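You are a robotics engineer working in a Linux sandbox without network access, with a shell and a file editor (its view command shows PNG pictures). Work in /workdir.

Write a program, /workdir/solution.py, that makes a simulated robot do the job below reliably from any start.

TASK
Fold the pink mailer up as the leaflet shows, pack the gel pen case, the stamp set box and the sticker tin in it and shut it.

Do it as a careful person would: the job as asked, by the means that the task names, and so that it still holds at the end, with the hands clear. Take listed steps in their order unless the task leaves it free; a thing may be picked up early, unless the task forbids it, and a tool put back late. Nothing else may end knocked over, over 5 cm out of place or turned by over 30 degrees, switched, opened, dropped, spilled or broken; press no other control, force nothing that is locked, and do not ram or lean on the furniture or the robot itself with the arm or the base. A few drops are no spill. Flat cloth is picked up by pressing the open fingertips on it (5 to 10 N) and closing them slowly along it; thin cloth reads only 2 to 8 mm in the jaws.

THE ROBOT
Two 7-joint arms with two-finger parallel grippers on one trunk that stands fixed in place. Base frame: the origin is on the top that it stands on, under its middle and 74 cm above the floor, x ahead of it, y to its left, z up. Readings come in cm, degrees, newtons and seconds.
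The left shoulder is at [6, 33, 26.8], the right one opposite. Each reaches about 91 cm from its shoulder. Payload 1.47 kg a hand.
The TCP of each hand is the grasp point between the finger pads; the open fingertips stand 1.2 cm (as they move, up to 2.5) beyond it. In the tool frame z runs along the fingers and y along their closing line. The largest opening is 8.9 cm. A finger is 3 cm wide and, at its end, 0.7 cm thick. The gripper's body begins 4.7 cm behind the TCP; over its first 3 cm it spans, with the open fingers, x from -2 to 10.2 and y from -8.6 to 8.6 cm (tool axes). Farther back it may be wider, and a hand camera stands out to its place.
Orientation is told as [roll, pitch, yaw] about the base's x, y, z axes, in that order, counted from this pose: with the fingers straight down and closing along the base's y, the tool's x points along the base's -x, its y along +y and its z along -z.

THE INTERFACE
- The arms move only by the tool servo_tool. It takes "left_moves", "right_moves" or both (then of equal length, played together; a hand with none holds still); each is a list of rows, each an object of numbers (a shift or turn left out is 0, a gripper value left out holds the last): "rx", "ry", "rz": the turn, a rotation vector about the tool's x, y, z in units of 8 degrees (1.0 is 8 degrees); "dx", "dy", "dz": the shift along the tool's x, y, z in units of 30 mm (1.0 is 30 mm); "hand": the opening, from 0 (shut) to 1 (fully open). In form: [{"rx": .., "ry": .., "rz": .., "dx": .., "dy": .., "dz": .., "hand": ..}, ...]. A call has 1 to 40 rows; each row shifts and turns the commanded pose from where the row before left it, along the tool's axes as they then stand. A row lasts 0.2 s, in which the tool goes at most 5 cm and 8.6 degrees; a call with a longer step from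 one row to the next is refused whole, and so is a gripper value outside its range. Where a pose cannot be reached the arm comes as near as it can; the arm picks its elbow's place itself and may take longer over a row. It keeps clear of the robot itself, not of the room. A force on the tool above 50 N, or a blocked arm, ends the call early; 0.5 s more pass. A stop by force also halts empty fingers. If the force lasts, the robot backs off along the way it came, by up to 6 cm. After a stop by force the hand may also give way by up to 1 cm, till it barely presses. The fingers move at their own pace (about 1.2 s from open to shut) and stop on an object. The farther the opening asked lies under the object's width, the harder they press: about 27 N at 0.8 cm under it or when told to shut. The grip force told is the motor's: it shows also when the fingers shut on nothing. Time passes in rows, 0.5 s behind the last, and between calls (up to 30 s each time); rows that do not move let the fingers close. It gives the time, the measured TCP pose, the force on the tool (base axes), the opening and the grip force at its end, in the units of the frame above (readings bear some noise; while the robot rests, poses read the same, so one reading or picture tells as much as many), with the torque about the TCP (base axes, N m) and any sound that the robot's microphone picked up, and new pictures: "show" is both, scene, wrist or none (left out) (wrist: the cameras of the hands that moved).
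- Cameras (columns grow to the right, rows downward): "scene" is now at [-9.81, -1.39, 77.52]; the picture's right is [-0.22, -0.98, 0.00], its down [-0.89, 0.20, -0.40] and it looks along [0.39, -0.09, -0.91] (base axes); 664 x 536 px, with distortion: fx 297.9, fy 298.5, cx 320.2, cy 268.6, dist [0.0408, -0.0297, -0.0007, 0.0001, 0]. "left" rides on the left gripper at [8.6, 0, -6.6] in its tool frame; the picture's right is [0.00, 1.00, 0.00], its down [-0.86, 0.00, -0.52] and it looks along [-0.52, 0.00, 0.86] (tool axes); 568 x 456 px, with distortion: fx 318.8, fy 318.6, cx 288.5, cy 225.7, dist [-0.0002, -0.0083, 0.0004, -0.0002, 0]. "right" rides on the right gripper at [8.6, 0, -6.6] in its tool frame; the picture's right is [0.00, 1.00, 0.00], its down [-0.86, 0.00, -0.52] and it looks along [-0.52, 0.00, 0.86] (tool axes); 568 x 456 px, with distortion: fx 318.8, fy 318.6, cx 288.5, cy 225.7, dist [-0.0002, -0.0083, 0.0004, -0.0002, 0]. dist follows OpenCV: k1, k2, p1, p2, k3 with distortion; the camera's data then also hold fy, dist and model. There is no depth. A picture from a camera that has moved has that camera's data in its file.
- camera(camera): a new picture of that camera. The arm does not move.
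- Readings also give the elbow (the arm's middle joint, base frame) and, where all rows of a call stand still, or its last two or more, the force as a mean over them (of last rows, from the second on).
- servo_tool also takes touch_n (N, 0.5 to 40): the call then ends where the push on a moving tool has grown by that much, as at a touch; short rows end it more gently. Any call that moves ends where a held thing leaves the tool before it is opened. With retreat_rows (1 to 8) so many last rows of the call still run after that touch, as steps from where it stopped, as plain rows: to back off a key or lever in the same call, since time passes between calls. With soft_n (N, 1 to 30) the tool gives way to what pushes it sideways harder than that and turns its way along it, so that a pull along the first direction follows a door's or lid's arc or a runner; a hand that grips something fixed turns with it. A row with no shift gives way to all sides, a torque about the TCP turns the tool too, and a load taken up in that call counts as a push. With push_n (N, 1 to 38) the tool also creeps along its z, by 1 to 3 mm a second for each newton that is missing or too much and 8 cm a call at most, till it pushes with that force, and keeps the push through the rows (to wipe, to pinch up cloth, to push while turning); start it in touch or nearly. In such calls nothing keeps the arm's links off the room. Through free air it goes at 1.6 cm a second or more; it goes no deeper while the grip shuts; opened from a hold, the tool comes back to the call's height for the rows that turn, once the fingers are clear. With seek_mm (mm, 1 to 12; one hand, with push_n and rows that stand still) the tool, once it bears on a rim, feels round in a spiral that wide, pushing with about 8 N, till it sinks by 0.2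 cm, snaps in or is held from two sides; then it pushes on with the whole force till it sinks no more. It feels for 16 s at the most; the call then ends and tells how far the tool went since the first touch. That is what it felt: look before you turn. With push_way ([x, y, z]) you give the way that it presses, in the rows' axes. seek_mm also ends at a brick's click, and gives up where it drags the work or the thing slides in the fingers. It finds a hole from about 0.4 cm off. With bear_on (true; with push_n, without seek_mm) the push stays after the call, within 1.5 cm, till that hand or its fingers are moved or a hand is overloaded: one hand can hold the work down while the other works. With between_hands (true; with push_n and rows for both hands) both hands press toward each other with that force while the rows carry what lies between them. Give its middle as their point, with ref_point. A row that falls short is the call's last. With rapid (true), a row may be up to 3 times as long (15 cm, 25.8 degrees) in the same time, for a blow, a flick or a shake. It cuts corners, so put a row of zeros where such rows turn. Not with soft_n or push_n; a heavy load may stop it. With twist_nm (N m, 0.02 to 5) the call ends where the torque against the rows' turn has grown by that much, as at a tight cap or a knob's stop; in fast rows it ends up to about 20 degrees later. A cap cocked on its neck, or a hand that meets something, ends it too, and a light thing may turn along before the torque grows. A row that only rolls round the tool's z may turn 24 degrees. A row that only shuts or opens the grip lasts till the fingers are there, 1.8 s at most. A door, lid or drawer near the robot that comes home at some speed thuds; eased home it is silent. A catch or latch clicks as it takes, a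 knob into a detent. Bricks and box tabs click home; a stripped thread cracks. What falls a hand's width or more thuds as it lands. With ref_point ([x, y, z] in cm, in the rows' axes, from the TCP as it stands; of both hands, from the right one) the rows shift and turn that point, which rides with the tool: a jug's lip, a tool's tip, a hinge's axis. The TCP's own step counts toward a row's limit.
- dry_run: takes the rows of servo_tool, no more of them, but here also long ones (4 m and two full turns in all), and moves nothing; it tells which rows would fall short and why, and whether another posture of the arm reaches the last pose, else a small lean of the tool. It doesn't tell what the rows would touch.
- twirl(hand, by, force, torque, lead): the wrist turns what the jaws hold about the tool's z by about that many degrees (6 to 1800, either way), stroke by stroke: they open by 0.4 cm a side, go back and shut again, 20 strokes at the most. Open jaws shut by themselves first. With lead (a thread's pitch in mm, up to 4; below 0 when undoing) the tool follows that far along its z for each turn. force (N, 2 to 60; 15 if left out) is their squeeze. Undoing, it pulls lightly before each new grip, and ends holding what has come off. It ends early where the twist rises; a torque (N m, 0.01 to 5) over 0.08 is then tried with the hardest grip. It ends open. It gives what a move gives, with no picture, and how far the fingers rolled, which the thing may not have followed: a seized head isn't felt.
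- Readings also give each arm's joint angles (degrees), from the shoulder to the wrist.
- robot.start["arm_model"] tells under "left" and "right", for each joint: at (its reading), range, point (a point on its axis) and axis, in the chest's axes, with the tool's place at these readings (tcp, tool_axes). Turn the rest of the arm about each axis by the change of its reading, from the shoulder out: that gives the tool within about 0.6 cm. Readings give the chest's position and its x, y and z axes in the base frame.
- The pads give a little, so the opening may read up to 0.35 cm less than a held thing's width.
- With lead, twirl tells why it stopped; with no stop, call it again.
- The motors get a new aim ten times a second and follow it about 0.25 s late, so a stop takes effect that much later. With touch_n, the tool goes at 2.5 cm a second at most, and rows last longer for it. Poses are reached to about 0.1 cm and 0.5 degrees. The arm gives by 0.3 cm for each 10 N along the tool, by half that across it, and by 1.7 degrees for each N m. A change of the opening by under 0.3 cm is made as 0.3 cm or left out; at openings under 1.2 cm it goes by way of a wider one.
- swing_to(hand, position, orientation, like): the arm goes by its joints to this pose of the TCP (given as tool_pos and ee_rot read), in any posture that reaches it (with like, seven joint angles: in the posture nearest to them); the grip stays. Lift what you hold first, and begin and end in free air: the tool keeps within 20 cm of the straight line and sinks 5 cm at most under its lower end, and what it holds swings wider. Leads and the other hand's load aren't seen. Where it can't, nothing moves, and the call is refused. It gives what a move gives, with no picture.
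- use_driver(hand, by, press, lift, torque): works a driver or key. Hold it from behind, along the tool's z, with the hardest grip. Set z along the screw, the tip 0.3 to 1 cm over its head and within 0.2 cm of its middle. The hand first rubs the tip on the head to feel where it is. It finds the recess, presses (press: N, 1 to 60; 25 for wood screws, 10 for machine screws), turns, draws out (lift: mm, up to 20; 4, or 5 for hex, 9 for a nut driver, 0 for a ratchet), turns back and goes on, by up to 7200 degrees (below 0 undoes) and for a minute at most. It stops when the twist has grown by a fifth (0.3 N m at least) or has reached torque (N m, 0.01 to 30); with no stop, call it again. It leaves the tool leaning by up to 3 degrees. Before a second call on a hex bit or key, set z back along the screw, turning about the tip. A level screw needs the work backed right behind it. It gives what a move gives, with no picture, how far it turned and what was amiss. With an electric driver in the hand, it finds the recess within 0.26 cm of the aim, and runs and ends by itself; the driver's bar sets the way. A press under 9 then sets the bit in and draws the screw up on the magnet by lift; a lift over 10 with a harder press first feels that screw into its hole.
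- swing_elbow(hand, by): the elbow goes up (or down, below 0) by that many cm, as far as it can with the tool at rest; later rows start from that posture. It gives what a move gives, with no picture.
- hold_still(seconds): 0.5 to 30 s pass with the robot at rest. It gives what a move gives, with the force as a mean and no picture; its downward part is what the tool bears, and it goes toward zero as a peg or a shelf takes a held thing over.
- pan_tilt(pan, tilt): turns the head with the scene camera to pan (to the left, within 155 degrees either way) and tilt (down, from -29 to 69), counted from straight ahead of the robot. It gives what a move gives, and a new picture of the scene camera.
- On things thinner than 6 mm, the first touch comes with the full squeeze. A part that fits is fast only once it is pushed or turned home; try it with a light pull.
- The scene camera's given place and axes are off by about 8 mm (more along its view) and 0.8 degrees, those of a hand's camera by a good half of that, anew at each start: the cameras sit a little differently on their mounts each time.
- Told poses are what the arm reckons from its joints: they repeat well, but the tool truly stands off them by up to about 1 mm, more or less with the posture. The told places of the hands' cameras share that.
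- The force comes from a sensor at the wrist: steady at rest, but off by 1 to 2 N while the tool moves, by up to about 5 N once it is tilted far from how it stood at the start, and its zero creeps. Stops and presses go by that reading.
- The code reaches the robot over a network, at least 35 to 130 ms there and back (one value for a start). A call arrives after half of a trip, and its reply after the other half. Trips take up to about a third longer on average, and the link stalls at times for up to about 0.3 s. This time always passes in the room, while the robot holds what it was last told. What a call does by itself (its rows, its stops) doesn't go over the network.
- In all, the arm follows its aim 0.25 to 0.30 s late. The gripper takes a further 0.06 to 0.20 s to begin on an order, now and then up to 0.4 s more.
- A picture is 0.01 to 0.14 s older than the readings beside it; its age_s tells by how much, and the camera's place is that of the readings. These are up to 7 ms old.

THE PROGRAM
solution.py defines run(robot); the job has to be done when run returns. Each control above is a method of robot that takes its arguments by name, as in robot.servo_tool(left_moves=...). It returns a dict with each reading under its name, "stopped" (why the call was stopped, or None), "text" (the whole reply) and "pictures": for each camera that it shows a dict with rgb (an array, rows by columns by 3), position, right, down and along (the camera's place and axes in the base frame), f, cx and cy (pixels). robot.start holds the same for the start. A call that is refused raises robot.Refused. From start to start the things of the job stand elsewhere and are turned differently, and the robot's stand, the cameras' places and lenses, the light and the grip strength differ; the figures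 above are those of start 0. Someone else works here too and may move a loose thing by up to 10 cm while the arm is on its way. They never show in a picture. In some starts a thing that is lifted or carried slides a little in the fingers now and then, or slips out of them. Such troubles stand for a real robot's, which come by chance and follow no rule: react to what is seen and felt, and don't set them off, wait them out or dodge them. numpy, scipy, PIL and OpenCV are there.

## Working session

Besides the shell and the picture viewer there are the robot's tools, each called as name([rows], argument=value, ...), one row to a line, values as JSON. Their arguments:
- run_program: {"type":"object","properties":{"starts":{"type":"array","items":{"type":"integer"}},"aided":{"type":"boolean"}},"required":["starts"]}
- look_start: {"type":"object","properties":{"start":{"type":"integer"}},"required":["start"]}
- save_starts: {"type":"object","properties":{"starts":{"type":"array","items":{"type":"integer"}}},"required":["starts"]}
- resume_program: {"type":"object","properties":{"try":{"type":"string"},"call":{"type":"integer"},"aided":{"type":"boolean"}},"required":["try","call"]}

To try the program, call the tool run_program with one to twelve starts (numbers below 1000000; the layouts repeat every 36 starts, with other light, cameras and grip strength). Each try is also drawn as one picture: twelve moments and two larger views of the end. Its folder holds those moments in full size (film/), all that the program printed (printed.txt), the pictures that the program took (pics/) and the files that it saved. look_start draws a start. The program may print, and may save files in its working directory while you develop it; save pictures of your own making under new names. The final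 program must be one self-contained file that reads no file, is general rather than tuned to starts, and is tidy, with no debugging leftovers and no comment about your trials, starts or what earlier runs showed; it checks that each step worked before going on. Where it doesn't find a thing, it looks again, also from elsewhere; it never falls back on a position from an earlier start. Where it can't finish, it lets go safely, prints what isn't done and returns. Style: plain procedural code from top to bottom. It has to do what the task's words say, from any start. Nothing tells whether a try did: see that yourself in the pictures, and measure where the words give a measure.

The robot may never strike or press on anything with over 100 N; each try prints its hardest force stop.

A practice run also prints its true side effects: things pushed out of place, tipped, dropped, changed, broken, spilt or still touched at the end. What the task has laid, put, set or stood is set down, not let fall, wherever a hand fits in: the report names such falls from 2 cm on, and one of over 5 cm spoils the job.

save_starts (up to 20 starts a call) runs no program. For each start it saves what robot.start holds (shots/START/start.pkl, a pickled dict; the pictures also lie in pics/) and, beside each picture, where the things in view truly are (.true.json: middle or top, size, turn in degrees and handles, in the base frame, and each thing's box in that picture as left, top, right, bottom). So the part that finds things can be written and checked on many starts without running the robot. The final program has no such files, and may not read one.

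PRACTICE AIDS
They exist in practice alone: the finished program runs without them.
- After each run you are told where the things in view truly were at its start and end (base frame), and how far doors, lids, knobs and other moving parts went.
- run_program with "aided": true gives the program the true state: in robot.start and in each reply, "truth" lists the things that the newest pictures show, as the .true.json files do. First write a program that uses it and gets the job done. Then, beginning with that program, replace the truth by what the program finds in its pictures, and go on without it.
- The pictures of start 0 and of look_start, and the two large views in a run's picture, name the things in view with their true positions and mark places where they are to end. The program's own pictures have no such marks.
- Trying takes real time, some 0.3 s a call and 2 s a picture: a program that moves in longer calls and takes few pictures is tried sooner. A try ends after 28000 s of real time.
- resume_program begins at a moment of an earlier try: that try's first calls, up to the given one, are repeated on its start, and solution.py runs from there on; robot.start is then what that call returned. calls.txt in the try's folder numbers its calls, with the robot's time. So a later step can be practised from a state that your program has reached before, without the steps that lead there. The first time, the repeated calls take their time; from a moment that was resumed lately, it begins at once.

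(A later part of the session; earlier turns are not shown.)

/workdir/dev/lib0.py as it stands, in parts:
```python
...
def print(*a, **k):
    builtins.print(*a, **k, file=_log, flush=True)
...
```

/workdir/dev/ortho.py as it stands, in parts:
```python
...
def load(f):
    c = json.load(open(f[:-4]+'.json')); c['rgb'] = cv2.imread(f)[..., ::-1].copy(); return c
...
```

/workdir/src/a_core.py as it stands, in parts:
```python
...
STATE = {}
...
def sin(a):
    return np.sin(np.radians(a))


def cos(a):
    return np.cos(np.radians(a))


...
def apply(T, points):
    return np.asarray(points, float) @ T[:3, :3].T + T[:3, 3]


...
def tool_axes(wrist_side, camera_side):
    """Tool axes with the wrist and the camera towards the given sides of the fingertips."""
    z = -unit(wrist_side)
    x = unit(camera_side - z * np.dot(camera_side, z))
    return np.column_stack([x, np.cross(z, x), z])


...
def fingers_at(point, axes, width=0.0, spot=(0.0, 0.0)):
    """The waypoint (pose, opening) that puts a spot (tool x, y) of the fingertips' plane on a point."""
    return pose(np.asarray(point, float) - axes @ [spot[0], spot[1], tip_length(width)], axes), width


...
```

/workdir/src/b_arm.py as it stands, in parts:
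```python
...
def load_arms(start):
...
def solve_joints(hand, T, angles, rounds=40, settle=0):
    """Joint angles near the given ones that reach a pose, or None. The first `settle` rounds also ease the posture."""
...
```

View /workdir/runs/045_start37/film.png

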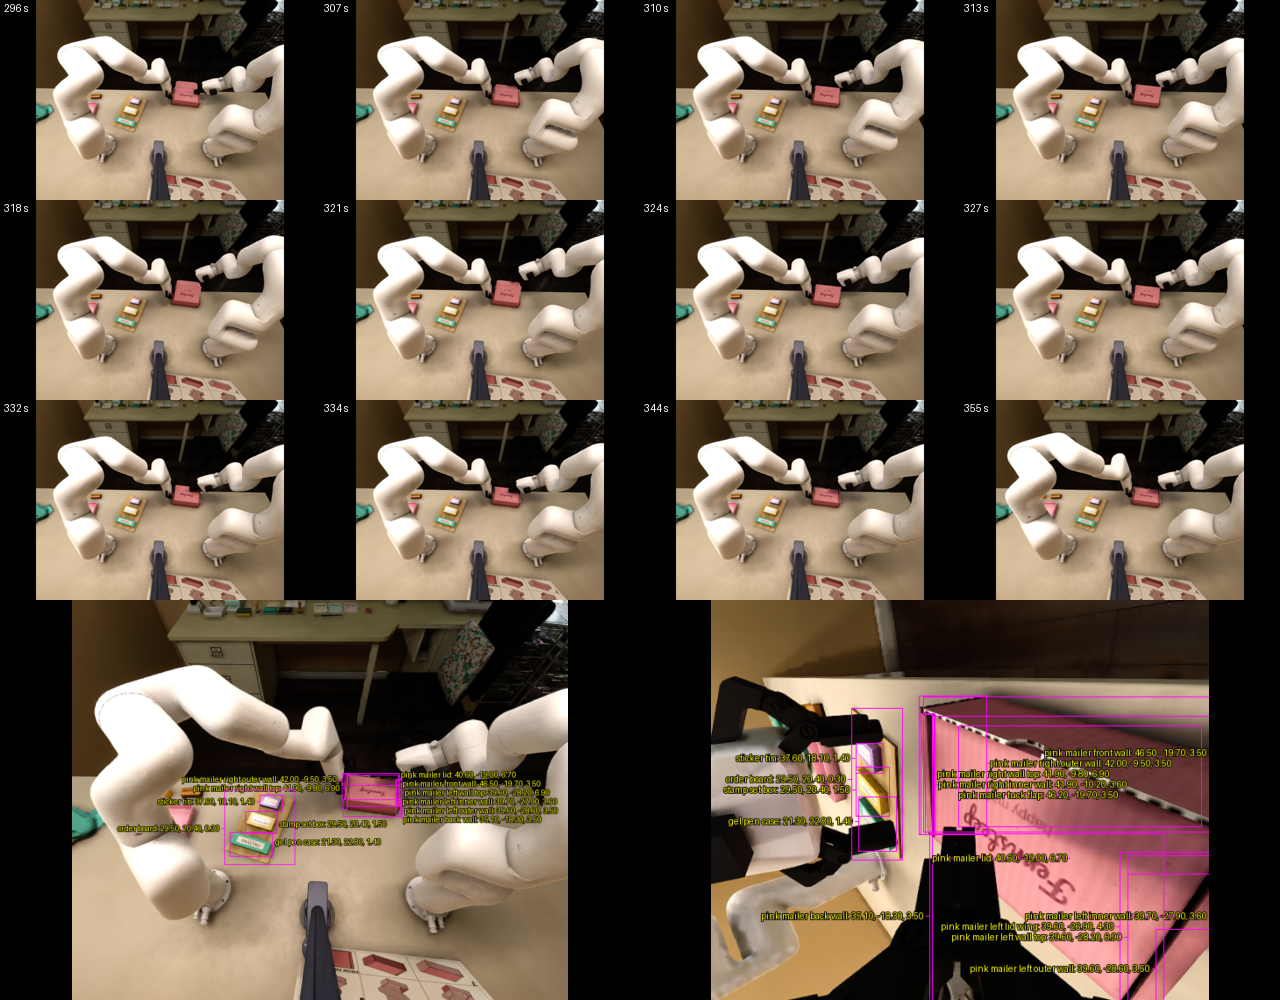

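```bash
cd /workdir; cp dev/t.py dev/f11.py; python3 -c "
import json
for n in (1,):
    print(json.dumps(json.load(open(f'shots/{n}/pics/000_scene.true.json')))[:200])
"; cat dev/ortho.py dev/maps.py dev/mont.py
```

```text
{"time_s": 0.0, "things": [{"name": "pink mailer", "centre": [34.3, -18.9, 0.2], "size": [19.1, 11.5, 0.3], "yaw": 84.0, "tilt": 0, "foot_top_z": [0.0, 0.3], "box": [354, 236, 432, 280]}, {"name": "ge
import json, numpy as np, cv2
def load(f):
    c = json.load(open(f[:-4]+'.json')); c['rgb'] = cv2.imread(f)[..., ::-1].copy(); return c
def project(c, P):
    d = np.asarray(P, float) - np.array(c['position'])
    z = d @ np.array(c['along']); x = d @ np.array(c['right'])/z; y = d @ np.array(c['down'])/z
    k1, k2, p1, p2, k3 = c.get('dist', [0]*5); r2 = x*x+y*y; g = 1+k1*r2+k2*r2*r2+k3*r2**3
    return np.stack([c['cx']+c['f']*(x*g+2*p1*x*y+p2*(r2+2*x*x)), c['cy']+c.get('fy', c['f'])*(y*g+p1*(r2+2*y*y)+2*p2*x*y)], -1)
def ortho(c, cen, yaw, xr, yr, s, z=0.3):
    a = np.radians(yaw); X, Y = np.meshgrid(np.arange(xr[0], xr[1], 1/s), np.arange(yr[1], yr[0], -1/s))
    P = np.stack([cen[0]+X*np.cos(a)-Y*np.sin(a), cen[1]+X*np.sin(a)+Y*np.cos(a), X*0+z], -1)
    u = project(c, P).astype(np.float32)
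    return cv2.remap(c['rgb'], u[..., 0], u[..., 1], cv2.INTER_CUBIC)
from ortho import *
import pickle
tiles=[]
import sys
for i in map(int,sys.argv[1:]):
    c=load(f'../shots/{i}/pics/000_scene.png'); s=3.3
    im=ortho(c,[0,0],0,(-25,95),(-95,75),s,z=0)
    T={}
    for k in ['scene','left','right']:
        for t in json.load(open(f'../shots/{i}/pics/000_{k}.true.json'))['things']: T[t['name']]=t
    px=lambda p:(int((p[0]+25)*s),int((75-p[1])*s))
    m=T['pink mailer'];a=np.radians(m['yaw']-90);R=np.array([[np.cos(a),-np.sin(a)],[np.sin(a),np.cos(a)]])
    half=[(12.4,9.3),(10.7,14.6),(5.9,14.6),(5.3,23.5),(-5.3,23.5),(-5.9,14.6),(-21.2,14.25),(-23.6,8),(-29.7,8)]
    P=np.array(half+[(u,-v) for u,v in half[::-1]])@R.T+m['centre'][:2]
    cv2.polylines(im,[np.array([px(p) for p in P])],True,(255,0,0),1)
    for y,col in ((33,(0,255,0)),(-33,(0,128,255))):
        cv2.circle(im,px((6,y)),int(6.3*s),col,1); cv2.circle(im,px((6,y)),int(72*s),col,1)
    im=np.ascontiguousarray(np.rot90(im)); cv2.putText(im,str(i),(5,20),0,0.7,(255,255,0),2); tiles.append(im)
while len(tiles)%3: tiles.append(tiles[0]*0)
cv2.imwrite('../v/a.png',np.vstack([np.hstack(tiles[k:k+3]) for k in range(0,len(tiles),3)])[...,::-1])
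import sys
from PIL import Image, ImageDraw
# mont.py out cols scale files...
out, cols, sc = sys.argv[1], int(sys.argv[2]), float(sys.argv[3])
ims = [Image.open(f).convert('RGB') for f in sys.argv[4:]]
ims = [i.resize((int(i.width*sc), int(i.height*sc)), Image.LANCZOS) for i in ims]
w, h = max(i.width for i in ims), max(i.height for i in ims)
W = Image.new('RGB', (w*cols, h*((len(ims)+cols-1)//cols)))
for k, (i, f) in enumerate(zip(ims, sys.argv[4:])):
    ImageDraw.Draw(i).text((3, 3), f.split('/')[-1], fill=(255, 255, 0)); W.paste(i, ((k % cols)*w, (k//cols)*h))
W.save(out)
```

```bash
cd /workdir/dev; cat > lay.py <<'E'
import json, numpy as np
def things(i):
    T={}
    for k in ['scene','left','right']:
        for t in json.load(open(f'/workdir/shots/{i}/pics/000_{k}.true.json'))['things']: T[t['name']]=t
    return T
if __name__=='__main__':
    names=set()
    for i in range(36):
        T=things(i); names|=set(T); m=T['pink mailer']
        f=lambda n:('%3.0f %3.0f %3.0f'%(*T[n]['centre'][:2],T[n]['yaw'])) if n in T else '     ?     '
        print('%2d M %3.0f %3.0f %3.0f'%(i,*m['centre'][:2],(m['yaw'])%180-90),'| B',f('order board'),'| P',f('gel pen case'),'| S',f('stamp set box'),'| T',f('sticker tin'),'|',[T[n]['size'] for n in ('gel pen case','stamp set box','sticker tin') if n in T] if i%9==0 else '')
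    print([n for n in names if 'pink mailer' not in n])
E
python3 lay.py; python3 maps.py 7 16 17 19 29 30
```

```text
 0 M  29 -28  35 | B  24  10  33 | P  19  18  33 | S  24  10  33 | T  29   3  33 | [[13.5, 4.0, 1.6], [9.5, 4.8, 1.7], [7.0, 4.5, 1.6]]
 1 M  34 -19  -6 | B  30  20  74 | P  21  23  74 | S  30  20  74 | T  38  18  74 | 
 2 M  30 -11  35 | B  30  26  91 | P  22  26  91 | S  30  26  91 | T  39  26  91 | 
 3 M  68 -44  16 | B  48 -18 169 | P  47 -26 169 | S  48 -18 169 | T  50  -9 169 | 
 4 M  26 -30   4 | B  24  12  37 | P  18  19  37 | S  24  12  37 | T  28   5  37 | 
 5 M  30 -32  23 | B  22  11  64 | P  14  14  64 | S  22  11  64 | T  29   7  64 | 
 6 M  20   9  40 | B  16  56  11 | P  14  64  11 | S  16  56  11 | T  18  48  11 | 
 7 M  37 -55  14 | B  22 -13 163 | P  19 -21 163 | S  22 -13 163 | T  24  -5 163 | 
 8 M  29 -22 -17 | B  28  18 154 | P  25  11 154 | S  28  18 154 | T  32  26 154 | 
 9 M  40 -24   7 | B      ?      | P  18  20  -2 | S  17  11  -2 | T  17   3  -2 | [[13.5, 4.0, 1.6], [9.5, 4.8, 1.7], [7.0, 4.5, 1.6]]
10 M  25 -18 -34 | B  28  28 177 | P  27  19 177 | S  28  28 177 | T  28  36 177 | 
11 M  18 -16 -45 | B  46  11 155 | P  42   4 155 | S  46  11 155 | T  49  19 155 | 
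12 M  26 -23 -34 | B  28  22 -175 | P  29  13 -175 | S  28  22 -175 | T  27  30 -175 | 
13 M  20 -22  -2 | B  19  15  97 | P  11  14  97 | S  19  15  97 | T  28  16  97 | 
14 M  38  20  21 | B  17  60   9 | P  16  68   9 | S  17  60   9 | T  18  51   9 | 
15 M  24 -19 -14 | B  30  32   3 | P  29  41   3 | S  30  32   3 | T  30  24   3 | 
16 M  28 -55  -8 | B  26 -15  -4 | P  26  -6  -4 | S  26 -15  -4 | T  25 -23  -4 | 
17 M  34 -48 -35 | B  26   0 -154 | P  30  -7 -154 | S  26   0 -154 | T  23   8 -154 | 
18 M  31 -28  -1 | B      ?      | P  14  11  83 | S  23  10  83 | T  31   9  83 | [[13.5, 4.0, 1.6], [9.5, 4.8, 1.7], [7.0, 4.5, 1.6]]
19 M  44 -57  -3 | B      ?      | P  35 -27 -117 | S  27 -23 -117 | T  20 -19 -117 | 
20 M  30 -26  22 | B  23  21  -2 | P  24  30  -2 | S  23  21  -2 | T  23  13  -2 | 
21 M  26 -21 -28 | B  14  18  91 | P   6  17  91 | S  14  18  91 | T  23  18  91 | 
22 M  24 -16  31 | B  24  22 -168 | P  26  13 -168 | S  24  22 -168 | T  23  30 -168 | 
23 M  23 -31  32 | B  24  14 -155 | P  27   7 -155 | S  24  14 -155 | T  20  22 -155 | 
24 M  28 -29  31 | B  30  11 -112 | P  38   8 -112 | S  30  11 -112 | T  22  14 -112 | 
25 M  31 -20   4 | B  22  11 123 | P  15   7 123 | S  22  11 123 | T  29  16 123 | 
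26 M  28 -27  39 | B  26  24 167 | P  24  16 167 | S  26  24 167 | T  28  32 167 | 
27 M  33 -27  -8 | B      ?      | P  26  15 -86 | S  17  14 -86 | T   8  13 -86 | [[13.5, 4.0, 1.6], [9.5, 4.8, 1.7], [7.0, 4.5, 1.6]]
28 M  36 -36  37 | B      ?      | P  32  -6 -100 | S  24  -5 -100 | T  15  -3 -100 | 
29 M  28 -53 -14 | B  32 -10 -77 | P  41  -8 -77 | S  32 -10 -77 | T  24 -12 -77 | 
30 M  35 -51 -31 | B      ?      | P  18 -22 -175 | S  17 -13 -175 | T  16  -5 -175 | 
31 M  34 -25 -30 | B  29  18  12 | P  27  26  12 | S  29  18  12 | T  31   9  12 | 
32 M  40 -24  -1 | B      ?      | P  22  -3 -179 | S  22   6 -179 | T  22  14 -179 | 
33 M  25 -24 -36 | B  28  19 163 | P  25  11 163 | S  28  19 163 | T  30  27 163 | 
34 M  30 -20 -25 | B  30  24  -9 | P  32  32  -9 | S  30  24  -9 | T  29  16  -9 | 
35 M  25 -30  15 | B  27  16 -26 | P  30  24 -26 | S  27  16 -26 | T  23   9 -26 | 
['sticker tin', 'caddy', 'stamp set box', 'order board', 'mailer leaflet', 'gel pen case', 'burnisher']
```

View /workdir/v/a.png

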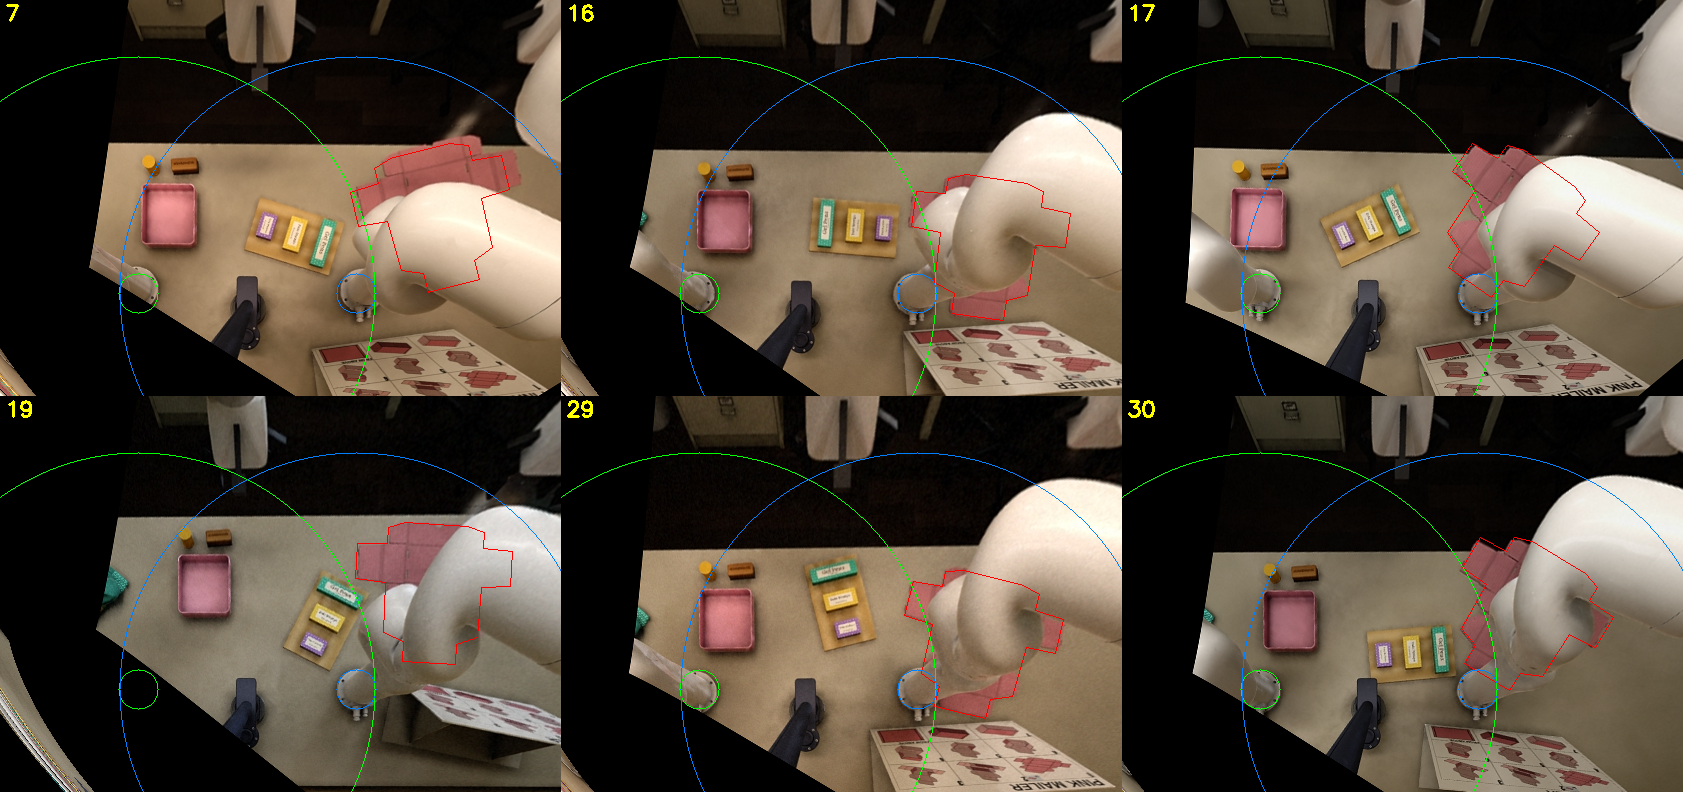

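```bash
cd /workdir/dev; cat > ik1.py <<'E'
from geo import *
from lay import things
import time
st=pickle.load(open('../shots/1/start.pkl','rb')); load_arms(st)
def sols(hand,T):
    arm=STATE['arms'][hand]; out=[]
    w=apply(T,[0,0,-25])-arm['points'][0]; b=np.degrees(np.arctan2(w[1],w[0]))*np.sign(arm['axes'][0][2])
    for tw,bend in ((0,70),(70,70),(-70,70),(0,-20),(130,30),(-130,30)):
        for roll in (-100,100):
            q=solve_joints(hand,T,np.array([np.clip(b,-170,170),10,0,120,tw,bend,roll],float),60,35)
            if q is not None:
                lo,hi=arm['range'].T; out.append((np.min(np.minimum(q-lo,hi-q)),q.round()))
    return max(out,key=lambda o:o[0]) if out else None
for i in range(36):
    T=things(i)
    for n in ('gel pen case','stamp set box','sticker tin'):
        t=T[n]; c=np.r_[t['centre'][:2],1.2]; d=np.hypot(c[0]-6,c[1]-33)
        if d>25 and np.hypot(*c[:2])>20: continue
        s=f'{i} {n[:5]} d{d:.0f} post{np.hypot(*c[:2]):.0f}'
        for e in (0,180):
            a=t['yaw']%180+e; end=np.array([cos(a),sin(a),0])
            r=sols('left',fingers_at(c,tool_axes(Z*cos(20)+end*sin(20),end),6)[0])
            s+=f' | {a:.0f}: '+('none' if r is None else f'm{r[0]:.0f} {r[1].astype(int).tolist()}')
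        print(s)
E
time python3 ik1.py
```

```text
0 gel p d20 post26 | 33: m28 [-45, 51, 88, 153, 130, -43, -60] | 213: m23 [84, 9, 1, 154, 144, -31, 152]
1 gel p d18 post31 | 74: m19 [-17, 5, 7, 162, -141, -28, -152] | 254: m28 [127, 48, -86, 153, -134, -43, 73]
2 gel p d18 post34 | 91: m14 [-29, 1, 6, 167, -136, -27, -155] | 271: m28 [116, 49, -86, 153, -134, -46, 79]
4 gel p d19 post26 | 37: m25 [-50, 49, 90, 156, 131, -40, -58] | 217: m21 [86, 9, 0, 155, 146, -31, 154]
5 gel p d20 post20 | 64: m12 [30, -1, -11, 169, -124, -24, -151] | 244: m31 [144, 46, -77, 144, -139, -48, 96]
6 stick d19 post51 | 11: m35 [26, 51, -81, 146, -132, -53, 95] | 191: m6 [-81, -6, -23, 175, -123, -21, -149]
9 gel p d18 post26 | 178: m7 [82, -5, 22, 174, 129, -23, 152] | 358: m31 [-34, 51, 83, 150, 132, -51, -90]
9 stamp d25 post21 | 178: m25 [94, 8, 4, 156, 130, -27, 143] | 358: m42 [-15, 55, 79, 138, 132, -53, -81]
9 stick d32 post17 | 178: m39 [82, 19, 14, 138, 132, -34, 136] | 358: m39 [3, 60, 75, 122, 132, -56, -77]
10 stamp d22 post39 | 177: m7 [7, -15, 42, 174, 129, -5, 96] | 357: m34 [-46, 52, 73, 136, 131, -61, -118]
10 stick d22 post46 | 177: m7 [0, -15, -42, 174, -129, -5, -96] | 357: m34 [52, 52, -73, 136, -131, -61, 118]
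12 stamp d25 post36 | 5: m36 [-38, 55, 74, 132, 133, -59, -105] | 185: m11 [-40, -28, 61, 170, -107, -16, -43]
12 stick d21 post41 | 5: m35 [-55, 52, 74, 138, 131, -60, -116] | 185: m6 [3, -16, 41, 175, 132, -6, 97]
13 gel p d20 post18 | 97: none | 277: m39 [136, 45, -72, 141, -136, -55, 124]
13 stamp d22 post24 | 97: m6 [107, -27, -46, 175, 114, -13, 42] | 277: m39 [120, 50, -74, 137, -135, -56, 108]
14 stick d22 post54 | 9: m40 [19, 54, -79, 141, -132, -54, 91] | 189: m13 [-94, 0, -6, 168, -121, -23, -148]
15 gel p d24 post50 | 3: m33 [40, 54, -72, 131, -132, -62, 116] | 183: m12 [8, -12, -59, 169, -129, -6, -99]
15 stamp d24 post44 | 3: m32 [-55, 53, 72, 133, 131, -63, -123] | 183: m8 [-5, -14, 35, 173, 126, -3, 87]
18 gel p d23 post18 | 83: m7 [124, -24, -45, 174, 110, -11, 49] | 263: m38 [132, 49, -71, 133, -137, -56, 112]
20 gel p d18 post38 | 178: none | 358: m35 [-54, 49, 77, 146, 131, -57, -116]
20 stamp d21 post32 | 178: m5 [-20, -32, 50, 176, -115, -17, -35] | 358: m39 [-36, 53, 77, 140, 132, -56, -102]
21 gel p d16 post18 | 91: none | 271: m30 [25, 48, 80, 151, 130, -56, -118]
21 stamp d17 post23 | 91: none | 271: m35 [134, 45, -77, 146, -136, -51, 109]
21 stick d23 post29 | 91: m15 [-4, 1, 5, 166, -120, -23, -146] | 271: m41 [116, 52, -77, 139, -134, -53, 94]
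22 stamp d22 post33 | 12: m40 [-43, 53, 78, 140, 132, -55, -94] | 192: m11 [66, -1, 11, 170, 118, -22, 148]
22 stick d17 post37 | 12: m33 [-62, 49, 80, 148, 132, -55, -107] | 192: none
23 stick d18 post30 | 25: m29 [-53, 51, 86, 152, 132, -47, -78] | 205: m14 [86, 1, 0, 167, 135, -27, 155]
24 stick d25 post26 | 68: m26 [12, 9, 3, 155, -133, -27, -142] | 248: m41 [126, 52, -78, 138, -134, -50, 82]
25 gel p d28 post16 | 123: m16 [22, -10, 77, 165, 118, -5, 105] | 303: m32 [71, 3, -2, 149, 6, 47, 7]
26 stamp d22 post35 | 167: m6 [19, -16, 41, 175, 130, -5, 97] | 347: m35 [-36, 52, 74, 137, 131, -60, -117]
26 stick d22 post43 | 167: m6 [7, -16, -40, 175, -130, -5, -96] | 347: m35 [63, 52, -74, 137, -131, -60, 117]
27 stamp d22 post22 | 94: m5 [108, -26, -38, 176, 114, -11, 47] | 274: m39 [125, 49, -73, 137, -135, -56, 110]
27 stick d20 post16 | 94: none | 274: m35 [140, 44, -70, 140, -136, -55, 127]
28 stick d37 post16 | 80: m37 [11, 26, 73, 144, 114, -19, 40] | 260: m51 [73, 17, 7, 130, -11, 53, -12]
30 stick d39 post17 | 5: m42 [65, 12, 1, 139, 30, 40, 46] | 185: m39 [75, 33, 22, 117, 134, -46, 136]
31 gel p d22 post38 | 12: m37 [-50, 53, 76, 137, 133, -58, -104] | 192: m6 [-38, -29, 49, 175, -112, -15, -41]
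32 stick d25 post26 | 1: m40 [-23, 55, 77, 136, 132, -55, -89] | 181: m20 [87, 5, 0, 161, 123, -24, 142]
33 stick d25 post40 | 163: m10 [26, -12, -37, 171, -126, -3, -82] | 343: m31 [68, 53, -70, 130, -131, -64, 126]
real	0m4.650s
user	0m4.723s
sys	0m0.032s
```

```bash
cd /workdir/dev; python3 maps.py 21 27 13 6 14 11
```

```text
(no output)
```

View /workdir/v/a.png

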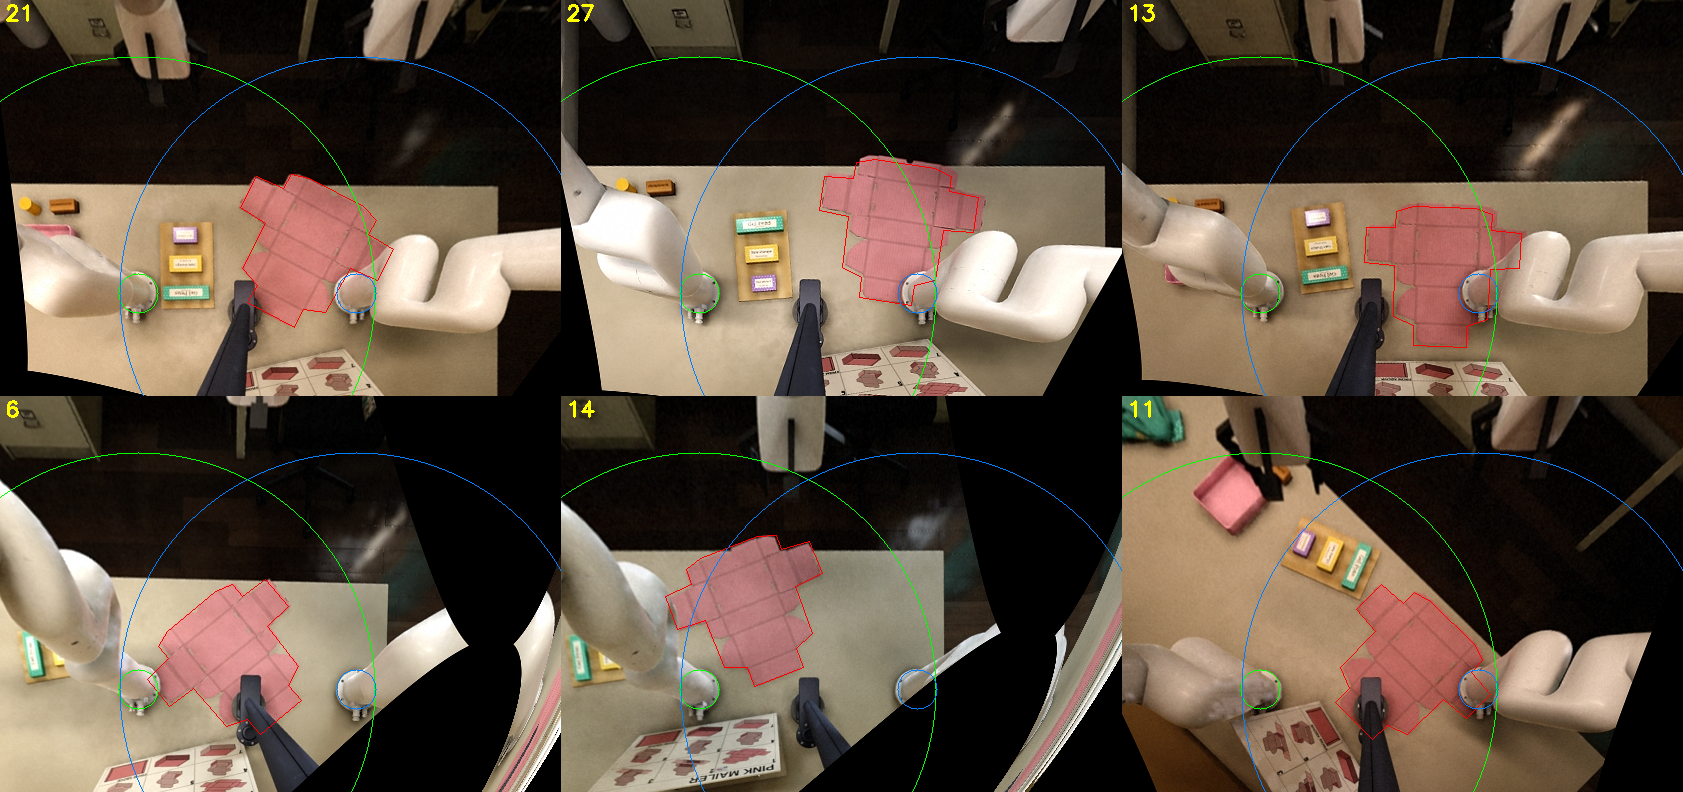

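```bash
cd /workdir; for n in 041 035 036; do echo == $n; cat runs/${n}_*/log.txt | cut -c1-190 | head -34; done; ls runs/045_start37 runs/045_start37/pics | head -20; grep -h "heard\|stopped" runs/03[89]*/log.txt | cut -c1-200 | head
```

```text
== 041
front held t235 L(1.0 19.0 12.96 w0.0 F 0 0 0) R(5.7 -2.0 3.00 w0.3 F 1 0 0) front=90 rfe=90 ri=97 rt=82 ro=90 back=89 lfe=90 li=89 lt=90 lo=90 box(-0.0 -0.1 0.2 y0 t0)
wing t238 L(-8.6 13.0 12.42 w0.0 F 0 0 1) R(5.7 -2.0 3.00 w0.3 F 1 0 0) lw=1 back=89 lbe=90 box(-0.0 -0.1 0.2 y0 t0)
wing t239 L(-4.5 13.0 12.46 w0.0 F -2 -0 0) R(5.8 -2.0 3.00 w0.3 F 4 1 0) lw=16 back=91 lbe=90 box(0.1 -0.0 0.3 y-1 t1)
wing t240 L(-1.7 11.2 12.44 w0.0 F -2 1 0) R(5.7 -2.0 2.98 w0.3 F 3 -1 0) lw=59 lbe=90 back=91 box(-0.0 -0.1 0.3 y0 t1)
wing t241 L(-0.1 8.7 12.49 w0.0 F -1 2 0) R(5.7 -2.0 3.00 w0.3 F 2 -1 0) lw=90 lbe=90 box(-0.0 -0.1 0.3 y0 t1)
wing t242 L(-0.7 6.5 12.47 w0.0 F 0 2 0) R(5.7 -2.0 3.01 w0.3 F 1 -2 0) lid=1 lbe=90 box(-0.0 -0.1 0.2 y0 t0)
wing t243 L(-2.1 4.6 12.56 w0.0 F 1 2 1) R(5.7 -2.0 3.00 w0.3 F 1 -1 0) lid=-2 lbe=90 box(-0.0 -0.1 0.2 y0 t0)
wing t244 L(-4.0 3.8 12.51 w0.0 F 1 1 0) R(5.7 -2.0 3.01 w0.3 F 0 -1 0) lid=-4 lbe=90 box(-0.0 -0.1 0.2 y0 t0)
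held t249 L(-4.0 3.8 12.51 w0.0 F 1 1 0) R(5.7 -2.0 3.01 w0.3 F 1 0 0) lid=-4 box(-0.0 -0.1 0.2 y0 t0)
out t252 L(3.0 17.1 13.00 w0.0 F -0 0 0) R(5.7 -2.0 3.00 w0.3 F 1 0 0) lw=100 box(-0.0 -0.1 0.2 y0 t0)
swung t257 L(0.0 14.4 10.46 w8.8 F 0 0 0) R(5.7 -2.0 3.00 w0.3 F 2 0 0) front=90 lt=90 rfe=90 lw=100 ri=97 rt=82 ro=90 lo=90 li=89 lfe=90 lbe=90 box(-0.0 -0.1 0.2 y0 t0)
rim t263 L(0.1 10.4 6.55 w8.9 F -6 5 19) R(5.7 -2.0 2.99 w0.3 F 2 -0 0) lt=90 front=90 lo=90 li=89 lfe=90 lbe=90 lw=100 rfe=90 ri=97 rt=82 ro=90 box(-0.0 -0.1 0.2 y0 t0)
swung t269 L(0.2 10.4 6.53 w8.9 F -5 4 19) R(6.0 -17.0 14.00 w3.0 F 3 0 1) lt=90 lo=90 li=89 lfe=90 lbe=90 lw=100 front=90 back=89 rt=82 box(-0.0 -0.1 0.2 y0 t0)
wing t272 L(0.2 10.4 6.53 w8.9 F -4 4 18) R(-8.5 -12.9 12.45 w0.0 F 3 0 1) rw=0 lbe=90 lw=100 back=89 lid=-1 box(-0.0 -0.1 0.2 y0 t0)
wing t273 L(0.3 10.4 6.49 w9.0 F -2 2 17) R(-4.5 -13.0 12.44 w0.0 F 1 -1 1) rw=15 lbe=90 lid=8 box(0.5 -0.3 0.2 y2 t0)
wing t274 L(0.4 10.5 6.47 w9.0 F -1 3 16) R(-1.7 -11.1 12.47 w0.0 F 1 -1 1) rw=57 lbe=90 box(0.6 -0.4 0.4 y2 t1)
wing t276 L(0.4 10.5 6.47 w9.0 F -1 4 17) R(-0.1 -8.7 12.56 w0.0 F 2 -3 2) rw=95 lbe=90 lid=7 box(0.6 -0.4 0.5 y2 t2)
wing t276 L(0.4 10.5 6.46 w9.0 F -1 3 16) R(-0.7 -6.4 12.52 w0.0 F 4 -2 1) rw=136 lbe=90 lw=100 lid=-1 box(0.6 -0.4 0.4 y2 t1)
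wing t277 L(0.4 10.4 6.47 w9.0 F -1 2 16) R(-2.1 -4.7 12.43 w0.0 F 4 -1 0) rw=160 lbe=90 lw=100 lid=-3 box(0.6 -0.4 0.3 y2 t1)
wing t278 L(0.4 10.4 6.45 w9.0 F -1 2 16) R(-4.0 -3.9 12.53 w0.0 F 5 -1 1) rw=172 lbe=90 lid=-6 lw=100 box(0.5 -0.4 0.3 y2 t1)
held t284 L(0.4 10.3 6.45 w9.0 F -1 2 15) R(-4.0 -3.9 12.50 w0.0 F 5 -1 1) rw=172 lid=-6 lw=100 box(0.5 -0.4 0.3 y2 t1)
out t286 L(0.3 10.3 6.46 w9.0 F -1 1 15) R(3.0 -17.1 12.95 w0.0 F 3 0 1) lw=100 rw=101 lid=-1 box(0.5 -0.4 0.2 y2 t0)
== 035
around t92 L(-0.1 9.1 1.70 w4.0 F -0 0 0) R(5.8 -3.8 3.09 w0.3 F 1 1 4) lfe=93 lbe=92 front=90 back=80 ro=2 box(-0.0 0.1 0.5 y0 t2)
pinched t95 L(-0.2 9.2 1.79 w0.3 F -0 1 0) R(5.7 -3.9 3.08 w0.3 F 1 -1 4) lfe=90 lbe=90 front=90 back=80 ro=2 box(0.0 0.0 0.5 y0 t2)
other off t99 L(-0.2 9.1 1.84 w0.3 F -0 0 0) R(5.7 -3.8 10.97 w3.0 F 1 0 0) lfe=90 lbe=90 front=90 back=80 box(-0.1 -0.1 0.9 y0 t1)
pressed t101 L(-0.1 9.3 1.28 w0.3 F -0 -0 0) R(5.7 -3.8 10.96 w3.0 F 1 0 0) lfe=90 lbe=90 front=90 back=80 box(-0.0 0.1 0.3 y0 t1)
pressed t102 L(-0.0 9.3 1.01 w0.3 F 0 -0 0) R(5.7 -3.8 10.96 w3.0 F 1 0 0) lfe=90 lbe=90 front=90 back=80 box(0.1 0.1 0.2 y0 t0)
pressed t102 L(-0.0 9.2 1.00 w0.3 F -3 1 8) R(5.7 -3.8 10.97 w3.0 F 1 0 0) lfe=90 lbe=91 front=90 back=80 box(0.1 0.0 0.2 y0 t0)
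swung t107 L(-0.0 9.2 0.98 w0.3 F -2 1 7) R(8.4 -16.0 11.94 w3.0 F 3 0 1) lfe=91 lbe=91 front=90 back=81 box(0.1 0.0 0.2 y0 t0)
front ear t114 L(0.1 9.2 0.93 w0.3 F -1 1 7) R(2.9 -5.2 3.15 w0.0 F 2 -0 1) rfe=163 lfe=90 lbe=91 front=90 back=81 box(0.1 0.0 0.2 y0 t0)
behind t117 L(0.1 9.2 0.93 w0.3 F -0 0 5) R(-9.0 -13.3 1.94 w0.0 F 3 0 1) lfe=90 lbe=91 front=90 back=81 box(0.1 0.0 0.2 y0 t0)
back ear t123 L(0.1 9.3 0.90 w0.3 F 0 1 6) R(-2.8 -5.3 1.94 w0.0 F 3 -0 1) lfe=91 lbe=91 rfe=93 back=82 front=91 box(0.2 0.0 0.2 y0 t0)
out t126 L(0.1 9.3 0.88 w0.3 F 1 1 5) R(0.0 -17.5 10.96 w0.0 F 3 1 1) lfe=91 lbe=91 front=91 back=82 box(0.1 0.1 0.2 y-1 t0)
rocked t128 L(-0.0 9.4 2.05 w0.3 F 0 0 -0) R(0.5 -26.0 9.94 w0.0 F 3 1 1) lfe=90 lbe=90 front=90 back=82 box(-0.0 0.2 2.3 y-1 t6)
under t130 L(-0.0 9.4 2.05 w0.3 F 0 -0 -0) R(0.5 -21.8 1.54 w0.0 F 3 -0 1) lfe=90 lbe=90 front=90 back=82 box(-0.0 0.1 2.3 y-1 t6)
level t132 L(0.0 9.2 0.87 w0.3 F 1 -1 4) R(0.5 -21.8 1.53 w0.0 F 3 -0 0) lfe=90 lbe=90 ri=5 rt=6 front=91 ro=11 back=82 box(0.1 0.0 0.2 y0 t0)
up t134 L(0.1 9.2 0.86 w0.3 F 0 -0 5) R(0.4 -12.5 10.48 w5.0 F 2 -0 0) lfe=90 lbe=90 ri=5 ro=82 rfe=93 front=91 back=82 box(0.1 0.0 0.2 y0 t0)
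roll t136 L(0.1 9.2 0.86 w0.3 F 0 -0 4) R(0.4 -10.9 9.44 w5.0 F 3 -1 1) lfe=90 lbe=90 ri=7 ro=90 rfe=93 front=91 back=82 box(0.1 0.0 0.2 y0 t0)
roll t137 L(0.1 9.2 0.86 w0.3 F -0 0 5) R(0.5 -9.5 8.87 w4.7 F 3 -2 2) lfe=90 ri=14 lbe=90 ro=90 rfe=93 front=91 back=82 box(0.1 0.0 0.2 y0 t0)
roll t138 L(0.1 9.2 0.86 w0.3 F -0 0 5) R(0.5 -8.8 8.05 w4.7 F 1 -2 2) lfe=90 lbe=90 ri=14 ro=90 rfe=93 front=91 back=82 box(0.1 0.0 0.2 y0 t0)
roll t140 L(0.1 9.2 0.86 w0.3 F -1 0 5) R(0.6 -8.6 6.70 w4.4 F 2 0 2) lfe=90 lbe=90 ri=11 ro=87 rfe=93 front=91 back=82 box(0.1 0.0 0.2 y0 t0)
roll t141 L(0.1 9.2 0.85 w0.3 F -0 -0 5) R(0.6 -8.6 5.97 w4.4 F -0 -0 4) lfe=90 lbe=90 ro=89 rfe=93 front=91 back=82 box(0.1 0.0 0.2 y0 t0)
roll t142 L(0.1 9.2 0.85 w0.3 F 0 0 4) R(0.6 -8.4 4.31 w3.9 F 0 1 2) lfe=90 ro=89 lbe=90 rfe=93 front=91 back=82 box(0.1 0.0 0.2 y0 t0)
roll t143 L(0.1 9.2 0.85 w0.3 F 0 0 4) R(0.6 -8.2 2.64 w3.6 F 0 1 1) ro=89 lfe=90 rfe=93 lbe=90 front=91 back=82 box(0.1 0.0 0.2 y0 t0)
roll t144 L(0.1 9.2 0.85 w0.3 F -0 0 5) R(0.6 -8.5 1.98 w2.7 F 1 1 1) ro=89 rfe=92 lfe=90 lbe=90 front=91 back=82 box(0.1 0.0 0.2 y0 t0)
roll t146 L(0.1 9.2 0.84 w0.3 F 0 0 5) R(0.5 -8.8 1.54 w2.0 F 0 2 1) ro=89 rfe=90 lfe=90 lbe=90 front=91 back=82 box(0.1 0.0 0.2 y0 t0)
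roll t147 L(0.1 9.2 0.84 w0.3 F 0 -0 5) R(0.6 -9.0 1.49 w1.7 F -1 3 5) ro=89 rfe=90 lfe=90 lbe=90 front=91 back=82 box(0.1 -0.1 0.2 y0 t0)
squeezed t150 L(0.1 9.3 0.83 w0.3 F 1 -0 4) R(0.6 -9.3 1.40 w0.9 F -1 0 4) ro=90 rfe=90 lfe=90 lbe=90 front=91 back=82 box(0.1 0.0 0.2 y0 t0)
free t151 L(0.1 9.3 0.83 w0.3 F 0 0 4) R(0.6 -9.2 1.32 w3.0 F 0 0 -0) ro=90 rfe=90 lfe=90 lbe=90 front=91 back=82 box(0.1 0.0 0.2 y0 t0)
== 036
stopped: stopped in row 1 (right hand): the held thing left the tool; the commanded pose is now the measured one
squeezed t151 L(0.1 9.2 0.83 w0.3 F 0 -0 1) R(0.4 -9.3 1.01 w0.9 F 0 0 -0) ro=90 ri=110 rfe=90 lfe=90 rt=70 lbe=90 rbe=90 front=91 back=82 box(0.1 -0.1 0.2 y0 t0)
free t159 L(0.1 9.2 0.83 w0.3 F 0 0 0) R(8.0 -20.0 14.97 w0.0 F 2 0 0) lfe=90 lbe=90 front=91 back=82 rt=70 ri=109 rfe=90 ro=90 box(0.1 -0.1 0.2 y0 t0)
runs/045_start37:
calls.txt
film
film.png
log.txt
pics
printed.txt
solution.py

runs/045_start37/pics:
318_scene.json
318_scene.png
320_scene.json
320_scene.png
322_scene.json
322_scene.png
324_scene.json
324_scene.png
326_scene.json
326_scene.png
   > 173.9 ['heard: click, click'] {}
```

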